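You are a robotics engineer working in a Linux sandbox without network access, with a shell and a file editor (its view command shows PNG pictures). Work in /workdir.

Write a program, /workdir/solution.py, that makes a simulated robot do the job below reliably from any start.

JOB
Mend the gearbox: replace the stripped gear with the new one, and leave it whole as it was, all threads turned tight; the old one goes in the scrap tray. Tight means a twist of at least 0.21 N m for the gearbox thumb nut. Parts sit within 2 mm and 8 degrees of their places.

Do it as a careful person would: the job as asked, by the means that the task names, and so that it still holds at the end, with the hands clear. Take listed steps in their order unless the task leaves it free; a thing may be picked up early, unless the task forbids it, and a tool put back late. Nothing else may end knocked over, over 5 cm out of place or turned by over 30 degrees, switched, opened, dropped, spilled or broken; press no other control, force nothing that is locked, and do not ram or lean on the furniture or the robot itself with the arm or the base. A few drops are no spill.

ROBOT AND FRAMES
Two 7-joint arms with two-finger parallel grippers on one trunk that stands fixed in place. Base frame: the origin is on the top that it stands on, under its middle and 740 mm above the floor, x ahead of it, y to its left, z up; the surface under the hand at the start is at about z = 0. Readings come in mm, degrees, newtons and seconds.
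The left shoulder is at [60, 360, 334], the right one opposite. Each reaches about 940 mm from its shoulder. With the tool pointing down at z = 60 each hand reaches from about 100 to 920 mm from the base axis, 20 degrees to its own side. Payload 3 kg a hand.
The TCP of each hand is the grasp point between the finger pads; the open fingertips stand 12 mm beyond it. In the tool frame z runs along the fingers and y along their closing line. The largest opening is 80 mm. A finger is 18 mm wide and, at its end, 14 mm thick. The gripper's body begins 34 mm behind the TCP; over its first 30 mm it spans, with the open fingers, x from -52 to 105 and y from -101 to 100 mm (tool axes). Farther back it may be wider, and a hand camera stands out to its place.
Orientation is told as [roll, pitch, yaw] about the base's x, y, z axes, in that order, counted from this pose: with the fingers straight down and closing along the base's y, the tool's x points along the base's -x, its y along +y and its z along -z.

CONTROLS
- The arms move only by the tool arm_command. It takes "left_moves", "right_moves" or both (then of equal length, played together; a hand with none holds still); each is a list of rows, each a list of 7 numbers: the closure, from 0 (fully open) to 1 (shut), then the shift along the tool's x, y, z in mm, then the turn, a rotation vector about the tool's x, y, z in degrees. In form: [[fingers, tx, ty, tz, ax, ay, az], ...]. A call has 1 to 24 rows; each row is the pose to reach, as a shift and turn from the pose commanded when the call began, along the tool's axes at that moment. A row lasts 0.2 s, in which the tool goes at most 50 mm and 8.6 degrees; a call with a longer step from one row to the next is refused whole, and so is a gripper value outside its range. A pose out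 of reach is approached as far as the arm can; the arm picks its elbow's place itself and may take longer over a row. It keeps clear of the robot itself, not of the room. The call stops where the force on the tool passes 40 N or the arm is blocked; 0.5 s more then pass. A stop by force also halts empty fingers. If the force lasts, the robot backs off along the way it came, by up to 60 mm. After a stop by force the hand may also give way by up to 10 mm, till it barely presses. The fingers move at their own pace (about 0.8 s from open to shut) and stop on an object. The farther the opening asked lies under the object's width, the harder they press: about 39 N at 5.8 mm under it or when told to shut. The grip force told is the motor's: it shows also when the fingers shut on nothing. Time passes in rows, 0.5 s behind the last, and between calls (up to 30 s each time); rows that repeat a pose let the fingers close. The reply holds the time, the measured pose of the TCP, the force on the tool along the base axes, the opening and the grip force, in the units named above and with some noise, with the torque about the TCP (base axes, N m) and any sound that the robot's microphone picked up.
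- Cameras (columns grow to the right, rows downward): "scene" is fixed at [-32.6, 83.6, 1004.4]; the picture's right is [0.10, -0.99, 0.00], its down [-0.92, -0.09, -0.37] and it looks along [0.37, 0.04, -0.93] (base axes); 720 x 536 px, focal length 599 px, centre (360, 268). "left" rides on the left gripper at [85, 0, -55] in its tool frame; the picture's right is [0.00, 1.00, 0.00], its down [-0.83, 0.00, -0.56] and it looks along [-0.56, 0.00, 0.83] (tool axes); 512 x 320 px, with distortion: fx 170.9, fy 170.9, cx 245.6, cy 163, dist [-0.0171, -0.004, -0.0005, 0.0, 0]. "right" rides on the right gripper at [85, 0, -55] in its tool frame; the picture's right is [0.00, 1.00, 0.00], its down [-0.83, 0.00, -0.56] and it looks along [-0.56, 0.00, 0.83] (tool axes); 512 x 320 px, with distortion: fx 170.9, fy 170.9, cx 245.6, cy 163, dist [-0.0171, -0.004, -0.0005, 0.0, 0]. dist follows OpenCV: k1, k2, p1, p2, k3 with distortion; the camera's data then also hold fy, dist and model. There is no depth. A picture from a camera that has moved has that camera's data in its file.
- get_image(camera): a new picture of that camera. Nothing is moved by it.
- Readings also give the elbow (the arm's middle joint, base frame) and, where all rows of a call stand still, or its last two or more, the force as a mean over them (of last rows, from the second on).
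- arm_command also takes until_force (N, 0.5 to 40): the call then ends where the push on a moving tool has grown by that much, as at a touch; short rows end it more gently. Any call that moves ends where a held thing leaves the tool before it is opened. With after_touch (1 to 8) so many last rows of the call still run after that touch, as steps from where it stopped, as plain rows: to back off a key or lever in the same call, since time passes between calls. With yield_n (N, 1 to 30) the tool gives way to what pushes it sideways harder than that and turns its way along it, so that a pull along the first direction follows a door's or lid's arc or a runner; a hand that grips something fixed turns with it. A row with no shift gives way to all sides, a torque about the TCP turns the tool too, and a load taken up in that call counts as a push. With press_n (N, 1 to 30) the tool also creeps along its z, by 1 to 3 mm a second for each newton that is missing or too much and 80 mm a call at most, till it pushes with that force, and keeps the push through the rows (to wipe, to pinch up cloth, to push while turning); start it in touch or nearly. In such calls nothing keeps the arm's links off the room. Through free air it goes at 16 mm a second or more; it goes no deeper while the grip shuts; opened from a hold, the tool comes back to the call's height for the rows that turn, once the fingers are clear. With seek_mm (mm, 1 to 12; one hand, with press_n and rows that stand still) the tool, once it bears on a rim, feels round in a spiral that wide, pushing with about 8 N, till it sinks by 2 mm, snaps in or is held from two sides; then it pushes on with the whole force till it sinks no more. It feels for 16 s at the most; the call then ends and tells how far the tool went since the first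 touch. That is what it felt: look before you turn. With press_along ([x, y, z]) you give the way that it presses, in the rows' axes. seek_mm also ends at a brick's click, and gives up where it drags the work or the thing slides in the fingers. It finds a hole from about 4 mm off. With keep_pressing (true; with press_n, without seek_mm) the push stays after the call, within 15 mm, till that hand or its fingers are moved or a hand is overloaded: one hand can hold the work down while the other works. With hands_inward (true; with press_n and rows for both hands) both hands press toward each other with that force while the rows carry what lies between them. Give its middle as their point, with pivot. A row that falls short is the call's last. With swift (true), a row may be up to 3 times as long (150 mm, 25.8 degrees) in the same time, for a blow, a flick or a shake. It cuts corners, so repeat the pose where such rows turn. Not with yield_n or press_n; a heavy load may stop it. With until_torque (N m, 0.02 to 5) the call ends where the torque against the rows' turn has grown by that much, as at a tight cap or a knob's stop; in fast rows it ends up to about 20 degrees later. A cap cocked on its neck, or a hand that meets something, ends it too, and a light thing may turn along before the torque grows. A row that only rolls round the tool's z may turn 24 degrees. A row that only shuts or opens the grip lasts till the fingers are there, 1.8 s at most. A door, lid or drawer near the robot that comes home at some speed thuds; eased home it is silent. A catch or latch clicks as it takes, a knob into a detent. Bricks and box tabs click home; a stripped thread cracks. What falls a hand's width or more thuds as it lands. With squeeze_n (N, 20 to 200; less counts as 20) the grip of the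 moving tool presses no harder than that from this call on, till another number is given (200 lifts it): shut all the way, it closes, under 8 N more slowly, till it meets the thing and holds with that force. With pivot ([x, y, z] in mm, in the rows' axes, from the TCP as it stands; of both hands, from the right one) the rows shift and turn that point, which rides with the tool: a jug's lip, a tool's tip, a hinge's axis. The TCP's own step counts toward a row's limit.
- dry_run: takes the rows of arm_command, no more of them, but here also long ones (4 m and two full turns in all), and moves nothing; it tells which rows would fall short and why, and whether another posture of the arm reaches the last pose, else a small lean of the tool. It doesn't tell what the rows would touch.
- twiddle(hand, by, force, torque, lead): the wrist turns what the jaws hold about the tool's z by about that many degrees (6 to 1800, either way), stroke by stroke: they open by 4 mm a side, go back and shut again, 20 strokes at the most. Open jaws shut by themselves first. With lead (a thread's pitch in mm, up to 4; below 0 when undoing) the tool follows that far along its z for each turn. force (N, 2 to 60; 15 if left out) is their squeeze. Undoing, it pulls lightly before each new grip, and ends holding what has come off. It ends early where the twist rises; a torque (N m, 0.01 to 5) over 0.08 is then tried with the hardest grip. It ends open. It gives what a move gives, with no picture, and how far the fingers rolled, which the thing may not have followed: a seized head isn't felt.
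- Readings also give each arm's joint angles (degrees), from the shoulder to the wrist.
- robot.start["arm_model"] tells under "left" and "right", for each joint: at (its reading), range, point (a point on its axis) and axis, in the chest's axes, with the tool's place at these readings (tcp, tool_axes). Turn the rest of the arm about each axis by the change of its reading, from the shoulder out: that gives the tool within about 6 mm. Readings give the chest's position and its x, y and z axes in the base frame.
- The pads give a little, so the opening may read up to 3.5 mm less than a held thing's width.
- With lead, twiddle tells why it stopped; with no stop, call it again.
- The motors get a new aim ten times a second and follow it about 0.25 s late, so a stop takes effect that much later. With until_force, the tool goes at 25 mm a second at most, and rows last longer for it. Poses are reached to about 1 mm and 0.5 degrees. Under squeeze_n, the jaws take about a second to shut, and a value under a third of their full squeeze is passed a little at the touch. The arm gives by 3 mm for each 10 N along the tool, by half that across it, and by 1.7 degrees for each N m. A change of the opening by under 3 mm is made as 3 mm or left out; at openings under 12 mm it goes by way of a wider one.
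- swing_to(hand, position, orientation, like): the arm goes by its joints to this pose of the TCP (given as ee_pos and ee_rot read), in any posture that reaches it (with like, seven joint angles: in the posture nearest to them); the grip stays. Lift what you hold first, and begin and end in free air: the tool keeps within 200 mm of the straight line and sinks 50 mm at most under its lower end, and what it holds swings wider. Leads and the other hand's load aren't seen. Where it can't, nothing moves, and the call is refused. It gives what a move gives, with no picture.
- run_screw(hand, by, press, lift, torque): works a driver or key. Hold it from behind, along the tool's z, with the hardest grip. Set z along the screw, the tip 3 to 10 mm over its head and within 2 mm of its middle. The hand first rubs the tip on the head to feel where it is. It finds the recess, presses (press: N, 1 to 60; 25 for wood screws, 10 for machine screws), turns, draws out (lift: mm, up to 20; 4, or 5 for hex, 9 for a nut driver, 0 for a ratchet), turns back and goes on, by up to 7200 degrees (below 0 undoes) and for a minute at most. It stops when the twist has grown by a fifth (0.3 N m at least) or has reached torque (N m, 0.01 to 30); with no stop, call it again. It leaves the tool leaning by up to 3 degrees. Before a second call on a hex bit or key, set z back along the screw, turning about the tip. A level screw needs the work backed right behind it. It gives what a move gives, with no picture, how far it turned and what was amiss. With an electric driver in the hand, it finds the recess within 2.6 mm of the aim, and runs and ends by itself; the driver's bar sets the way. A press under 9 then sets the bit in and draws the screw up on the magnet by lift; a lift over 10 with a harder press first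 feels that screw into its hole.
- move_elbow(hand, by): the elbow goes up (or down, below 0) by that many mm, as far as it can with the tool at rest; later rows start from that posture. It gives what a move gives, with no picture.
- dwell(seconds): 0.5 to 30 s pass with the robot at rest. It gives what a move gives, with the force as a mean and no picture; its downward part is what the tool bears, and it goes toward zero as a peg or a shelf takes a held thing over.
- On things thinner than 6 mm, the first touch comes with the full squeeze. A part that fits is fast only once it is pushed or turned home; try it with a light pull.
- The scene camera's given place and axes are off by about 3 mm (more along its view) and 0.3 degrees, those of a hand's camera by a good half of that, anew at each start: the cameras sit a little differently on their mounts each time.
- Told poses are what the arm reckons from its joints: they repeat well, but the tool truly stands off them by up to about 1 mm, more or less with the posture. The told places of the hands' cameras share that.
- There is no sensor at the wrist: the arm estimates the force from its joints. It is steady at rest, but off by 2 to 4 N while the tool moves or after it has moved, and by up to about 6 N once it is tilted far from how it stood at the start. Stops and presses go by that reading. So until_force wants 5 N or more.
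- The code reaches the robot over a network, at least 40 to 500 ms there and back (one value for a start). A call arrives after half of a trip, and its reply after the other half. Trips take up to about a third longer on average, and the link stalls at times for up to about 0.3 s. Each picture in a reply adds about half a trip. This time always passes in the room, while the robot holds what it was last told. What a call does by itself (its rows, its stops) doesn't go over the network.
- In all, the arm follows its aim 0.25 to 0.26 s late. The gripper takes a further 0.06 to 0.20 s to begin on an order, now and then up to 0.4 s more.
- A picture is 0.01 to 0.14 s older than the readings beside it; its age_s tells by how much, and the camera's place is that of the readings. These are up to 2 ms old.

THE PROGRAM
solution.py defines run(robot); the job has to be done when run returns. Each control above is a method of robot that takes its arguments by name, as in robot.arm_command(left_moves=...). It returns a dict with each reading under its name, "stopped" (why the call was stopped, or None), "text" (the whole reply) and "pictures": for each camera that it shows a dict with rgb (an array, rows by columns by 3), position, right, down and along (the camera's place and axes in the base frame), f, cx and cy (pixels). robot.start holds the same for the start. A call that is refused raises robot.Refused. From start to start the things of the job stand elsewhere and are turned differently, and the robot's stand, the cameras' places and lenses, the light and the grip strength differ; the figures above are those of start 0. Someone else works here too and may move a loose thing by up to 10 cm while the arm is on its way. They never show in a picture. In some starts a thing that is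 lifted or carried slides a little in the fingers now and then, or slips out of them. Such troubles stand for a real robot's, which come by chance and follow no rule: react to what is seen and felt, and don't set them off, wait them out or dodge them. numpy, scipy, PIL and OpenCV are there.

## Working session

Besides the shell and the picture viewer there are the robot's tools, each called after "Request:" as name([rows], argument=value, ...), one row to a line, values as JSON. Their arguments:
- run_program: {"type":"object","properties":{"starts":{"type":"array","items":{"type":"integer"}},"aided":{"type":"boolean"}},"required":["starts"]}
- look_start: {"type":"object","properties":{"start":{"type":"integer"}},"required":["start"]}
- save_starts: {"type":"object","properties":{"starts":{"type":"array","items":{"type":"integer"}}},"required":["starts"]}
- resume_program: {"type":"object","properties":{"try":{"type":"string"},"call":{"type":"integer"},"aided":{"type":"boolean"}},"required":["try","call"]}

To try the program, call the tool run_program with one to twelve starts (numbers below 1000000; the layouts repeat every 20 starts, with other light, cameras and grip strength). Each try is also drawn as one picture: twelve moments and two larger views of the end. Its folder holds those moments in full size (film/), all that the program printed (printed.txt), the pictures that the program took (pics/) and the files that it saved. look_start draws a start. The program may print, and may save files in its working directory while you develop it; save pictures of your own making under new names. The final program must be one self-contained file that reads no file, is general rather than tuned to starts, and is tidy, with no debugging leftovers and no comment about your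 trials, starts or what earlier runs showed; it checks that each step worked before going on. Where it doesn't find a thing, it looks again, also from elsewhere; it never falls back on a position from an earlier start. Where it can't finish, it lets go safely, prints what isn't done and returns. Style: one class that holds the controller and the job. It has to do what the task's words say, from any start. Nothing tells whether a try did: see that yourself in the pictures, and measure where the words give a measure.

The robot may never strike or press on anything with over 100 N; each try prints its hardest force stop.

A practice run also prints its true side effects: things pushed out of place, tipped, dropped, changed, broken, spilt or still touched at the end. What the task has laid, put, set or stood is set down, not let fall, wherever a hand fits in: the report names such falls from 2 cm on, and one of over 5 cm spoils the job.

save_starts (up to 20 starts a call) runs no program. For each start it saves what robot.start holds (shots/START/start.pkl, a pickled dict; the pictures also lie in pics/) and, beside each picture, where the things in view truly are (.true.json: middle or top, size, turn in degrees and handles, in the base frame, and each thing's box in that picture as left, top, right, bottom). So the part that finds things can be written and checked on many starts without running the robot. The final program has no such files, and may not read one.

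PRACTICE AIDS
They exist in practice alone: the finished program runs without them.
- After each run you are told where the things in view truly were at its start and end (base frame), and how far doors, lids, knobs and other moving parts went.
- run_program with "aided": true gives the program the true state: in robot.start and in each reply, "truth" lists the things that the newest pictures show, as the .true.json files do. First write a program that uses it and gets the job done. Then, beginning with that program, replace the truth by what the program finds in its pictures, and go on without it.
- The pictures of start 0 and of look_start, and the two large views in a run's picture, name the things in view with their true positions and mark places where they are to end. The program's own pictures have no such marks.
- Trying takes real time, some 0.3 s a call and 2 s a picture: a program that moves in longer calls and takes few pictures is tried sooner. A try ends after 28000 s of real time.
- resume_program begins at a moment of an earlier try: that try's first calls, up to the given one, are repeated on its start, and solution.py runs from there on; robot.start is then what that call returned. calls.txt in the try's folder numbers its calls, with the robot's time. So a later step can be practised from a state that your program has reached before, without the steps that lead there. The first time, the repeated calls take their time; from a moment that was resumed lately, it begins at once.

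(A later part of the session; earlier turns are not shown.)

```bash
cd /workdir; cat dev/job.py
```

```text
# ---------------------------------------------------------------- the controller and the job

SIDES = {"left": 1, "right": -1}
OTHER = {"left": "right", "right": "left"}
SHOULDERS = {hand: np.array([60.0, 360.0 * side]) for hand, side in SIDES.items()}
TRAVEL_HEIGHT, SURVEY_HEIGHT = 120.0, 330.0
GATE = np.array([350.0, 0.0, 170.0])  # between the shoulders: here an arm rises or comes down
REST, REST_POSTURE = np.array([540.0, 330.0, 570.0]), [0, -10, 0, 95, 0, 95, 0]
# Where the hands meet to pass a part over, and how they stand there: face to face, with crossed fingers.
MEETING = np.array([400.0, 0.0, 290.0])
FACING = {"left": np.array([[-1.0, 0, 0], [0, 0, -1], [0, -1, 0]]), "right": np.array([[0.0, 1, 0], [0, 0, 1], [1, 0, 0]])}
AREA = np.array([310.0, 0.0]), np.array([300.0, 560.0])
SURVEY_POINTS = [(350, -50), (350, 120), (400, -130), (300, 20)]
GRIP_AXES = np.array([[0.0, 1, 0], [1, 0, 0], [0, 0, -1]])  # of a part held upright, in the tool's frame
PITCHES = range(-36, 61, 4)
APPROACH = 25.0
SHUT, LIGHT_GRIP = 0, NUT.width - 2
TIGHT, TIGHT_ENOUGH = 0.36, 0.27  # N m
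ATTEMPTS = 14


# Points on the palm, the camera and the wrist, in the tool's frame.
HAND = np.array([[x, y, np.interp(x, (-52, -44, 72, 105), (-45, -34, -34, -56))]
                 for x in np.linspace(-52, 105, 22) for y in np.linspace(-101, 101, 28)]
                + [[*xy, z] for xy in ring(56) for z in range(-220, -60, 20)])

# A tool pose, the pose and the width that a part has in the fingers there, by how much more they
# open on the way, and how welcome all that is.
Grip = namedtuple("Grip", "tool grasp width play bonus")


def fingers(opening):
    """Points on the fingers, which spread toward the palm, in the tool's frame."""
    return np.array([[x, side * (opening / 2 + y), z] for side in (1, -1) for x in (-9, -3, 3, 9) for z in range(12, -27, -6)
                     for y in np.linspace(np.interp(z, (-26, -7), (12, 0)), np.interp(z, (-26, -7, 12), (35, 16, 14)), 3)])


def way_up(tool):
    """The steepest direction in which the fingers can slide off a part."""
    way = UP - tool.R[2, 1] * tool.R[:, 1]
    return way / way[2]


def disorder(angle):
    """How far a part at this tilt is from upright, or else from upside down, where it can be passed over."""
    return min(angle, 225 - angle)


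def is_high(pose):
    return pose.p[2] > GATE[2] + 30


class Mishap(Exception):
    """A step has gone wrong, and may be tried again."""


class GearboxMender:
    """Works with one arm at a time, while the other waits high up."""

    def __init__(self, robot):
        self.robot, self.readings = robot, robot.start
        self.rigs, self.mounts, self.openings = {}, {}, {}
        for self.hand in SIDES:
            picture, tool = robot.start["pictures"][self.hand], self.tool()
            self.rigs[self.hand] = Pose(to_local(tool, np.array(picture["position"])), camera_axes(picture) @ tool.R)
            self.openings[self.hand] = 80.0
        self.places = {}
        self.held = self.grasp = self.width = self.dropped = None
        self.free_mat = self.room = self.open_table = None
        self.views, self.tried_grips, self.searched = [], [], []
        self.in_doubt = False  # whether the part at hand may have tumbled

    # ------------------------------------------------------------ moving

    def reading(self, name):
        return self.readings[f"{self.hand}_{name}"]

    def tool(self):
        R = Rotation.from_euler("xyz", self.reading("ee_rot"), degrees=True).as_matrix()
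        return Pose(np.array(self.reading("ee_pos"), float), R @ TOOL_DOWN)

    def call(self, control, **arguments):
        try:
            self.readings = getattr(self.robot, control)(**arguments)
        except self.robot.Refused as refusal:
            raise Mishap(f"a move was refused: {refusal}") from refusal

    def command(self, rows, **options):
        """Play rows of opening, shift and turn; tells why they were stopped, if they were."""
        moves = [[1 - opening / 80, *map(float, motion)] for opening, *motion in rows]
        self.call("arm_command", **{f"{self.hand}_moves": moves}, **options)
        self.openings[self.hand] = rows[-1][0]
        if self.held:
            part = self.held
            self.places[part] = compose(self.tool(), self.grasp)
            if self.reading("gripper_width") < max(self.width - 5, 2):
                self.held, self.dropped = None, part
                raise Mishap(f"the {part.name} has slipped out of the fingers")
        return self.readings["stopped"]

    def roll(self, angles, **options):
        """Turn about the tool's axis through these angles, clockwise as seen from above."""
        return self.command([(self.openings[self.hand], 0, 0, 0, 0, 0, angle) for angle in angles], **options)

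    def set_fingers(self, opening):
        self.command([(opening, 0, 0, 0, 0, 0, 0)])

    def follow(self, waypoints, step=40, **options):
        """Go in straight lines through the waypoints; tells why the arm was stopped, if it was."""
        start = last = self.tool()
        path = []
        for goal in waypoints:
            distance, angle = gap(last, goal)
            count = int(max(distance / step, angle / 8)) + 1
            path += [between(last, goal, k / count) for k in range(1, count + 1)]
            last = goal
        while path:
            leg, path = path[:22], path[22:]
            steps = [compose(inverse(start), pose) for pose in leg]
            if stopped := self.command([(self.openings[self.hand], *p, *turn_vector(R)) for p, R in steps], **options):
                return stopped
            start = leg[-1]
        return None

    def go(self, waypoints, **options):
        if self.follow(waypoints, **options) or self.miss(waypoints[-1]) > 8:
            raise Mishap("the hand did not get where it was sent")

    def feel(self, shift, step=1.5, force=7):
        """Go slowly by a shift in the base frame; tells whether something was met on the way."""
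        tool = self.tool()
        return bool(self.follow([Pose(tool.p + shift, tool.R)], step, until_force=force))

    def miss(self, goal):
        return max(gap(self.tool(), goal))

    def settle(self, goal):
        """Go to a pose nearby and correct what the arm has missed it by."""
        self.follow([goal], 10)
        for _ in range(3):
            tool = self.tool()
            if apart(tool, goal) < 0.5 and self.miss(goal) < 1.2:
                return
            if np.linalg.norm(self.reading("contact_force")) > 14:
                raise Mishap("the hand has met something")
            self.follow([between(tool, goal, 0.6)])
        if self.miss(goal) > 2.5:
            raise Mishap("the hand cannot be set in place")

    def reach_margin(self, xy, hand=None):
        """How far points lie inside the ring that an arm works well in."""
        radius = np.linalg.norm(xy[..., :2] - SHOULDERS[hand or self.hand], axis=-1)
        return np.minimum(radius - 325, 810 - radius)

    def easy_yaw(self, xy):
        """The tool's yaw at a point with the wrist in the middle of its range."""
        return bearing(xy[:2] - SHOULDERS[self.hand]) - 12 * SIDES[self.hand]

    def at_ease(self, point):
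        return pointing_down(point[:2], point[2], self.easy_yaw(point))

    def wrist_turn(self, pose):
        """How far a pose is turned from the easy yaw; the wrist goes farther one way than the other."""
        middle = -33 * SIDES[self.hand]
        return middle + wrap(heading(pose.R @ TOOL_DOWN) - self.easy_yaw(pose.p) - middle)

    def strain(self, pose):
        """How awkward a pose is for the wrist, which turns within limits and leans best away from the shoulder."""
        turned = -SIDES[self.hand] * self.wrist_turn(pose)
        outward, sideways, _ = np.degrees(-pose.R[:, 2]) @ turn(bearing(pose.p[:2] - SHOULDERS[self.hand]) * UP)
        return (np.interp(turned, (-147, -115, -97, -67, 0, 67, 97, 185, 213), (600, 130, 35, 4, 0, 4, 35, 75, 600))
                + 8 * max(-outward - 6, 0) + 0.04 * sideways ** 2)

    def travel(self, goal):
        """Go up, across above all things and wide of the shoulder, and then gently down to a pose."""
        start = self.tool()
        up, down = (raised(pose, max(TRAVEL_HEIGHT - pose.p[2], 0)) for pose in (start, goal))
        # A repeated pose keeps the arm from cutting the corner there.
        waypoints = [up, up] if up.p[2] > start.p[2] + 3 else []
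        wrist_turns = self.wrist_turn(start), self.wrist_turn(goal)
        changes_level = is_high(start) != is_high(goal)
        if changes_level or apart(start, goal) > 60 or np.ptp(wrist_turns) > 120:
            middle = GATE if changes_level else (up.p + down.p) / 2
            xy = away_from(SHOULDERS[self.hand], middle[:2], 330)
            waypoints.append(pointing_down(xy, middle[2], self.easy_yaw(xy) + np.mean(wrist_turns)))
        self.go([*waypoints, down])
        if goal.p[2] < down.p[2] - 3:
            self.go([goal], step=5, until_force=14)

    def rest(self):
        """Take the arm out of the other's way, with its elbow tucked in."""
        if not is_high(self.tool()):
            self.travel(self.at_ease(GATE))
        place = REST * [1, SIDES[self.hand], 1]
        self.call("swing_to", hand=self.hand, position=place.tolist(), orientation=[0, 0, 0], like=REST_POSTURE)
        if np.linalg.norm(self.tool().p - place) > 20:
            raise Mishap("the arm did not get out of the way")

    def use(self, hand):
        if hand != self.hand:
            self.rest()
            self.hand, self.views = hand, []

    def best_hand(self, *poses):
        """The hand that reaches all these poses best; the one at work if it reaches them at all."""
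        margins = {hand: min(self.reach_margin(pose.p, hand) for pose in poses) for hand in SIDES}
        hand = self.hand if margins[self.hand] >= 0 else max(margins, key=margins.get)
        return hand, margins[hand]

    def roomiest(self, grips, part):
        """Of these grips on a part, the one that leaves most room for fingers, palm and wrist."""
        bodies, best, best_merit = self.bodies(part), None, -np.inf
        eases = [grip.bonus - self.strain(grip.tool) for grip in grips]
        for k in np.argsort(eases)[::-1]:
            if eases[k] <= best_merit:
                break
            grip = grips[k]
            hand = to_base(grip.tool, HAND)
            finger_gap = clearance(bodies, to_base(grip.tool, fingers(grip.width + grip.play))).min()
            merit = (eases[k] - 60 * sum(max(gap(grip.tool, tried)) < 15 for tried in self.tried_grips)
                     + np.interp(finger_gap, (-30, 0, 2, 6), (-6000, -300, -48, 0))
                     + np.interp(clearance(bodies, hand).min(), (-70, 4, 8, 12), (-9000, -300, -50, 0))
                     + np.interp(self.on_map(self.room, hand).min(), (-200, 0, 25), (-4000, -100, 0)))
            if merit > best_merit:
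                best, best_merit = grip, merit
        return best

    # ------------------------------------------------------------ looking

    def look(self):
        picture = self.robot.get_image(camera=self.hand)["pictures"][self.hand]
        return make_view(picture, self.tool().p, self.rigs[self.hand], self.mounts.get(self.hand, np.zeros(6)),
                         self.reading("gripper_width") + 5)

    def bodies(self, but=None):
        return [(pose, thing.solids) for thing, pose in self.places.items() if thing is not but]

    def on_map(self, layer, points):
        cells = np.moveaxis(points[..., :2] - AREA[0] + AREA[1], -1, 0) / CELL
        return ndimage.map_coordinates(layer, cells, order=1, cval=-50)

    def on_stud(self, thing):
        return apart(self.places[thing], self.places[GEARBOX]) < 3 and tilt(self.places[thing]) < 6

    def height(self, part):
        return self.places[part].p[2] - self.places[GEARBOX].p[2]

    def seat(self, part, height=None):
        return compose(self.places[GEARBOX], upright([0, 0], part.seat if height is None else height))

    def note_gearbox(self, pose):
        """Take a new pose of the gearbox, which carries along what is on its stud."""
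        motion = compose(pose, inverse(self.places[GEARBOX]))
        for thing in [thing for thing in self.places if thing is not self.held and self.on_stud(thing)]:
            self.places[thing] = compose(motion, self.places[thing])

    def survey(self, wanted=None):
        """Find the gearbox, the trays and the free mat from high above, and the part that is wanted."""
        for xy in SURVEY_POINTS:
            self.travel(pointing_down(np.array(xy) * [1, -SIDES[self.hand]], SURVEY_HEIGHT, lean=(0, 20)))
            view = self.look()
            found = {thing: likely_places(view, thing, *AREA) for thing in (GEARBOX, SCRAP_TRAY, SPARES_TRAY)}
            found = {thing: places[0][1] for thing, places in found.items() if places and places[0][0] > 0.55}
            if GEARBOX not in found or SCRAP_TRAY not in found:
                continue
            gearbox = fit([view], GEARBOX, found.pop(GEARBOX), (4, 4, 0, 0, 0, 4), self.bodies(GEARBOX)).pose
            self.places.setdefault(GEARBOX, gearbox)
            self.note_gearbox(gearbox)
            self.places.update(found)
            self.map_table(view)
            if wanted is None:
                return
            if place := next((lead for lead in self.leads(view, wanted) if not self.was_searched(lead)), None):
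                self.places[wanted] = place
                return
        self.searched = []
        raise Mishap(f"the {wanted.name if wanted else 'gearbox or the scrap tray'} is not to be seen")

    def map_table(self, view):
        """Note how far each point is from anything on the mat, from what is foreign to the job and from tall things."""
        points = at_height(level_grid(*AREA), 0)
        bare = ndimage.median_filter(plan_view(view, "mat", points), 3) > 0.5
        foreign = ~bare & ~hidden(self.bodies(), points, camera(view)[0], 14)
        self.free_mat = distance_from(~bare)
        if self.open_table is None:
            self.open_table = distance_from(foreign)
        # Tall things are those that are wider than any part and reach to the border of the map.
        patches, _ = ndimage.label(distance_from(np.pad(foreign, 14, constant_values=True)) < -30)
        self.room = np.min([distance_from(patches == patches[0, 0])[14:-14, 14:-14] - 30]
                           + [np.linalg.norm(points[..., :2] - xy, axis=-1) - 130 for xy in SHOULDERS.values()], axis=0)

    def was_searched(self, place):
        return any(apart(place, other) < 40 for other in self.searched)

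    def leads(self, view, part):
        """The places where a picture from high above suggests a part, the likeliest first."""
        if place := self.search(view, part, *AREA, least_quality=0.2):
            yield place
        grid = level_grid(*AREA)
        shown = colour_space(view, part, at_height(grid, 10)[:, :, None], self.places[GEARBOX])[..., 0]
< truncated lines 304-498 >
... Grip(tool, grasp, width, 6, worth - 25)]
        return grips

    def ways_to_grip(self, part):
        place = self.places[part]
        if self.on_stud(part):
            return self.plain_grips(part, place, part.play)
        plain = self.plain_grips(part, place, 14) if tilt(place) < 35 else []
        return plain + [grip._replace(play=6, bonus=grip.bonus - 25) for grip in plain] + self.other_grips(part, place)

    def nearest(self, grips, pose):
        return min(grips, key=lambda grip: sum(gap(grip.tool, pose)))

    def reach_for(self, part):
        """Set the open fingers round a part, after a last look at it from close by; tells the grip."""
        grip = self.roomiest(self.ways_to_grip(part), part)
        self.tried_grips.append(grip.tool)
        self.set_fingers(grip.width + grip.play)
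        self.travel(Pose(grip.tool.p + APPROACH * way_up(grip.tool), grip.tool.R))
        last = self.places[part]
        if self.on_stud(part):
            self.measure_gearbox(self.look())
        elif tilt(last) < 35:
            self.measure_loose(self.look(), part)
        goal = compose(self.places[part], compose(inverse(last), grip.tool))
        self.settle(Pose(goal.p + APPROACH * way_up(goal), goal.R))
        self.feel(-APPROACH * way_up(goal), step=2.5, force=8)
        if self.tool().p[2] > goal.p[2] + 3.5:
            raise Mishap(f"the fingers met something beside the {part.name}")
        return grip

    def pick(self, part):
        grip = self.reach_for(part)
        if part is NUT and self.on_stud(part):
            self.run_nut(-1)
        self.set_fingers(SHUT)
        self.width = self.reading("gripper_width")
        if not (4 if self.in_doubt else grip.width - 5) < self.width < grip.width + (6 if self.in_doubt else 1.5):
            raise Mishap(f"the fingers did not close well on the {part.name}")
        along, _, depth = to_local(self.tool(), self.places[part].p)
        self.held, self.grasp = part, Pose(np.array([along, grip.grasp.p[1], depth]), grip.grasp.R)
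        self.dropped, self.tried_grips = None, []
        self.lift()

    def lift(self):
        """Draw the held part straight up, off the gearbox or off the table."""
        part = self.held
        foot = lowest(part, self.places[part])
        if self.feel((STUD_TOP + 6 - foot if foot > BODY.top - 5 else 15) * UP, step=3, force=12):
            self.release()
            raise Mishap(f"the {part.name} is stuck")

    def release(self):
        part, self.held = self.held, None
        self.set_fingers(self.width + 1 + part.play)

    def ways_to_set_down(self, spots, floor):
        """The held part's grips at these spots (pairs of a bonus and a point), the better the more upright it is."""
        part, tools = self.held, []
        for lean in [(0, pitch) for pitch in PITCHES] + [(24, 0), (-24, 0)]:
            tool = pointing_down([0, 0], 0, 0, lean)
            tool = raised(tool, floor - lowest(part, compose(tool, self.grasp)))
            if lean == (0, 0) or to_base(tool, HAND)[:, 2].min() > floor + 1.5:
                tools.append((disorder(tilt(compose(tool, self.grasp))), lean, tool))
        unleant = next(askew for askew, lean, _ in tools if lean == (0, 0))
        grips = []
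        for (askew, _, tool), (bonus, xy), yaw in product(tools, spots, range(0, 360, 15)):
            if askew <= unleant:
                goal = compose(upright(xy, 0, yaw), tool)
                change = heading(self.places[GEARBOX].R.T @ goal.R @ self.grasp.R)
                keeps_ends = 75 * direction(change)[0] * (part is BAR)
                grips.append(Grip(goal, self.grasp, self.width, part.play, bonus + keeps_ends - 3 * askew))
        return grips

    def set_down(self, spots, floor):
        part = self.held
        goal = self.roomiest(self.ways_to_set_down(spots, floor), part).tool
        self.travel(raised(goal, TRAVEL_HEIGHT - goal.p[2]))
        if not self.feel((goal.p[2] + 14 - TRAVEL_HEIGHT) * UP, step=5, force=10):
            self.feel(-20 * UP)
        if self.tool().p[2] > goal.p[2] + 13:
            self.tried_grips.append(goal)
            self.survey()
            raise Mishap(f"something is in the way where the {part.name} was to lie")
        self.release()

    def park(self, onward=GEARBOX):
        """Set the held part down on free mat, in reach of the hand that is to take it onward."""
        grid, gearbox = level_grid(*AREA)[::8, ::8].reshape(-1, 2), self.places[GEARBOX]
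        from_gearbox = outside(BODY, to_local(gearbox, at_height(grid, 0))[:, :2])
        margins = [self.on_map(self.free_mat, grid) - (60 if self.held is BAR else 40), self.on_map(self.room, grid) - 105,
                   from_gearbox - 90]
        margins += [self.reach_margin(grid, hand) - 20 for hand in (self.hand, self.best_hand(self.places[onward])[0])]
        margins += [np.linalg.norm(grid - place.p[:2], axis=1) - 100
                    for thing, place in self.places.items() if thing is not self.held]
        merit = np.min(margins, axis=0).clip(None, 8) - 0.06 * from_gearbox
        self.set_down([(5 * merit[k], grid[k]) for k in np.argsort(-merit)[:10]], 0)

    def pass_over(self):
        """Give a part that is held upside down to the other hand, which so gets it the right way up."""
        part, keeper, leaver = self.held, self.hand, OTHER[self.hand]
        self.travel(self.at_ease(MEETING))
        self.go([Pose(MEETING, FACING[keeper])])
        goal = backed(Pose(self.places[part].p, FACING[leaver]), part.depth)
        self.hand, self.held, self.views = leaver, None, []
        try:
            self.set_fingers(part.width + 14)
            self.go([backed(goal, 160), backed(goal, 40)])
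            self.follow([goal], 3, until_force=10)
            self.set_fingers(SHUT)
            if abs(self.reading("gripper_width") - part.width) < 3.5:
                keeper, leaver = leaver, keeper
                self.grasp, self.width = Pose(part.depth * UP, GRIP_AXES), self.reading("gripper_width")
        finally:
            self.hand = leaver
            self.set_fingers(80)
            self.follow([backed(self.tool(), 120)], 15)
            self.rest()
            self.hand, self.held = keeper, part
            self.go([self.at_ease(MEETING)])

    def scrap(self):
        for _ in range(4):
            last = self.places[SCRAP_TRAY]
            self.travel(self.viewpoint(last))
            found = likely_places(self.look(), SCRAP_TRAY, last.p[:2], (130, 130))
            if not found or found[0][0] < 0.6:
                self.survey()
                continue
            tray = self.places[SCRAP_TRAY] = found[0][1]
            if apart(tray, last) < 25:
                return self.set_down([(0, tray.p[:2])], TRAY_FLOOR)
        raise Mishap("the scrap tray was not found")

    def fit_on(self):
        """Slide the held part down the stud to its seat; the nut is then run down its thread."""
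        part = self.held
        if not self.holds_square():
            return self.park()
        seated = self.roomiest(self.plain_grips(part, self.seat(part), part.play, self.grasp), part).tool
        self.travel(raised(seated, STUD_TOP + 13 - part.seat))
        view = self.look()
        self.measure_gearbox(view)
        self.measure_grasp(view)
        above = spun(self.seat(part, STUD_TOP + 5), self.meshing_turn(view) if part is NEW_GEAR else 0)
        self.settle(self.nearest(self.plain_grips(part, above, part.play, self.grasp), self.tool()).tool)

        end = THREAD_START if part is NUT else part.seat
        for attempt in range(1, 6):
            self.feel((end - 4 - self.height(part)) * UP)
            if self.height(part) < end + 2.5:
                break
            if self.height(part) < PINION.top + 4:
                self.roll(attempt * np.array([1.5, 3, 1.5, 0, -1.5, -3, -1.5, 0]), press_n=5)
            else:
                self.roll([0, 0], press_n=7, seek_mm=2 + attempt)
        else:
            self.lift()
            raise Mishap(f"the {part.name} does not go down the stud")
        if part is NUT:
            self.roll(np.linspace(0, 90 + self.wrist_turn(self.tool()), 10), press_n=4)
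        self.release()
        if part is NUT:
            self.measure_nut()
            if self.height(NUT) > THREAD_START + 2.5:
                raise Mishap("the thumb nut has not reached its thread")
            self.run_nut(1)

    # ------------------------------------------------------------ the nut

    def turn_back(self, wrist_turn, foot):
        """Open the fingers, turn the wrist back and set them level with the nut."""
        opening = NUT.width + NUT.play
        tool = self.tool()
        back, sink = self.wrist_turn(tool) - wrist_turn, tool.p[2] - self.seat(NUT, foot).p[2] - NUT.depth
        rows = [(opening, 0, 0, 0, 0, 0, angle) for angle in np.linspace(0, back, int(abs(back) / 23) + 2)]
        if self.command(rows + [(opening, 0, 0, sink, 0, 0, back)]):
            raise Mishap("the fingers met something beside the thumb nut")

    def run_nut(self, way):
        """Turn the nut by half turns until it is seen off its thread (way -1) or nearly down (way 1)."""
        end, grip, spare_strokes, near = (NUT.seat, LIGHT_GRIP, -1, 2) if way > 0 else (THREAD_START, SHUT, 2, 0.8)
        for _ in range(3):
            start = min(self.height(NUT), THREAD_START)
            for stroke in range(int(abs(end - start) / (LEAD / 2)) + spare_strokes):
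                foot = min(start - way * stroke * LEAD / 2, THREAD_START)
                self.turn_back(way * 90, foot)
                catching = dict(press_n=4) if way > 0 and foot > THREAD_START - LEAD else {}
                if self.command([(grip, 0, 0, 0, 0, 0, angle) for angle in np.linspace(0, way * 180, 9)], **catching):
                    raise Mishap("the thumb nut does not turn")
            self.turn_back(0, end)
            self.measure_nut()
            if way * (self.height(NUT) - end) < near:
                return
        raise Mishap("the thumb nut has not got to the end of its thread")

    def twist(self, angle):
        """Turn on by a little and read the torque against that."""
        self.roll([angle])
        return self.reading("ft_torque")[2]

    def tighten(self):
        """Turn the nut on in small steps; tells whether it was felt to be tight and then seen on its seat."""
        if not self.bring(NUT, GEARBOX, self.is_seated, self.fit_on):
            return False
        self.reach_for(NUT)
        for _ in range(5):
            self.turn_back(90, NUT.seat)
            idle = np.mean([self.twist(3) for _ in range(6)])
            self.set_fingers(SHUT)
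            twists, strained = [0] * 4, 0
            while self.wrist_turn(self.tool()) > -90 and np.mean(twists[-4:]) < TIGHT and strained < 16:
                twists.append(self.twist(3 if max(twists[-2:]) > 0.2 else 10) - idle)
                strained += np.mean(twists[-4:]) > TIGHT_ENOUGH
            self.set_fingers(NUT.width + NUT.play)
            if np.mean(twists[-4:]) >= TIGHT or strained >= 8:
                self.locate(NUT, self.places[GEARBOX])
                return self.is_seated(NUT, 1.3)
        return False

    # ------------------------------------------------------------ the job

    def is_aside(self, part):
        place = self.places[part]
        return outside(BODY, to_local(self.places[GEARBOX], place.p)[:2]) > 0 and tilt(place) < 10

    def is_scrapped(self, part):
        points = to_local(self.places[SCRAP_TRAY], to_base(self.places[part], skin(part)))
        return part is not self.dropped and np.abs(points[:, :2]).max() < 67 and points[:, 2].min() < TRAY_FLOOR + 6

    def is_seated(self, part, within=2.2):
        return self.on_stud(part) and self.height(part) < part.seat + within

    def bring(self, part, onward, arrived, deliver):
        """Tells whether a part is seen to have arrived; if it has not, takes it there or to the other hand."""
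        self.locate(part, self.places[onward])
        if arrived(part):
            return True
        self.pick(part)
        if part is not OLD_GEAR and tilt(self.grasp) < 15:
            self.pass_over()
            self.park(onward)
        elif self.best_hand(self.places[onward])[0] == self.hand:
            deliver()
        else:
            self.park(onward)
        return False

    def find_things(self):
        self.hand = "left"
        self.use("right")
        self.survey(NEW_GEAR)
        self.places.update({part: self.seat(part) for part in (NUT, BAR, OLD_GEAR)})
        return True

    def free_hand(self):
        """Get out of whatever a step that went wrong has left the hand in."""
        if not self.held and self.openings[self.hand] < NUT.width:
            self.set_fingers(max(self.reading("gripper_width"), NUT.width) + NUT.play)
        if self.in_doubt and self.tool().p[2] < TRAVEL_HEIGHT - 10:
            self.follow([raised(self.tool(), 12)], 4)
        if self.held:
            self.park()

    def attempt(self, step):
        """Repeat a step until it tells that it is done."""
        self.in_doubt, self.tried_grips, self.searched = False, [], []
        for _ in range(ATTEMPTS):
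            try:
                self.free_hand()
                if step():
                    return True
            except Mishap as mishap:
                print(f"Trying again: {mishap}.")
                self.in_doubt = True
        return False

    def stand_clear(self):
        self.rest()
        return True

    def let_go(self):
        """Lower a part that could not be put anywhere until it touches, and leave it there."""
        try:
            self.feel(-self.tool().p[2] * UP, step=5, force=10)
            self.release()
            self.rest()
        except Mishap as mishap:
            print(f"Giving up: {mishap}.")

    def mend(self):
        steps = {
            "find the gearbox, the new gear and the scrap tray": self.find_things,
            "take off the thumb nut": partial(self.bring, NUT, GEARBOX, self.is_aside, self.park),
            "take off the bridge bar": partial(self.bring, BAR, GEARBOX, self.is_aside, self.park),
            "scrap the stripped gear": partial(self.bring, OLD_GEAR, SCRAP_TRAY, self.is_scrapped, self.scrap),
            "fit the new gear": partial(self.bring, NEW_GEAR, GEARBOX, self.is_seated, self.fit_on),
            "put the bridge bar back": partial(self.bring, BAR, GEARBOX, self.is_seated, self.fit_on),
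            "put the thumb nut back and turn it tight": self.tighten,
        }
        to_do = list(steps)
        while to_do and self.attempt(steps[to_do[0]]):
            to_do.pop(0)
        if not self.attempt(self.stand_clear):
            to_do.append("take the hand clear")
        if self.held:
            self.let_go()
        print(f"Not done: {'; '.join(to_do)}." if to_do else "The gearbox is mended.")


def run(robot):
    GearboxMender(robot).mend()
```

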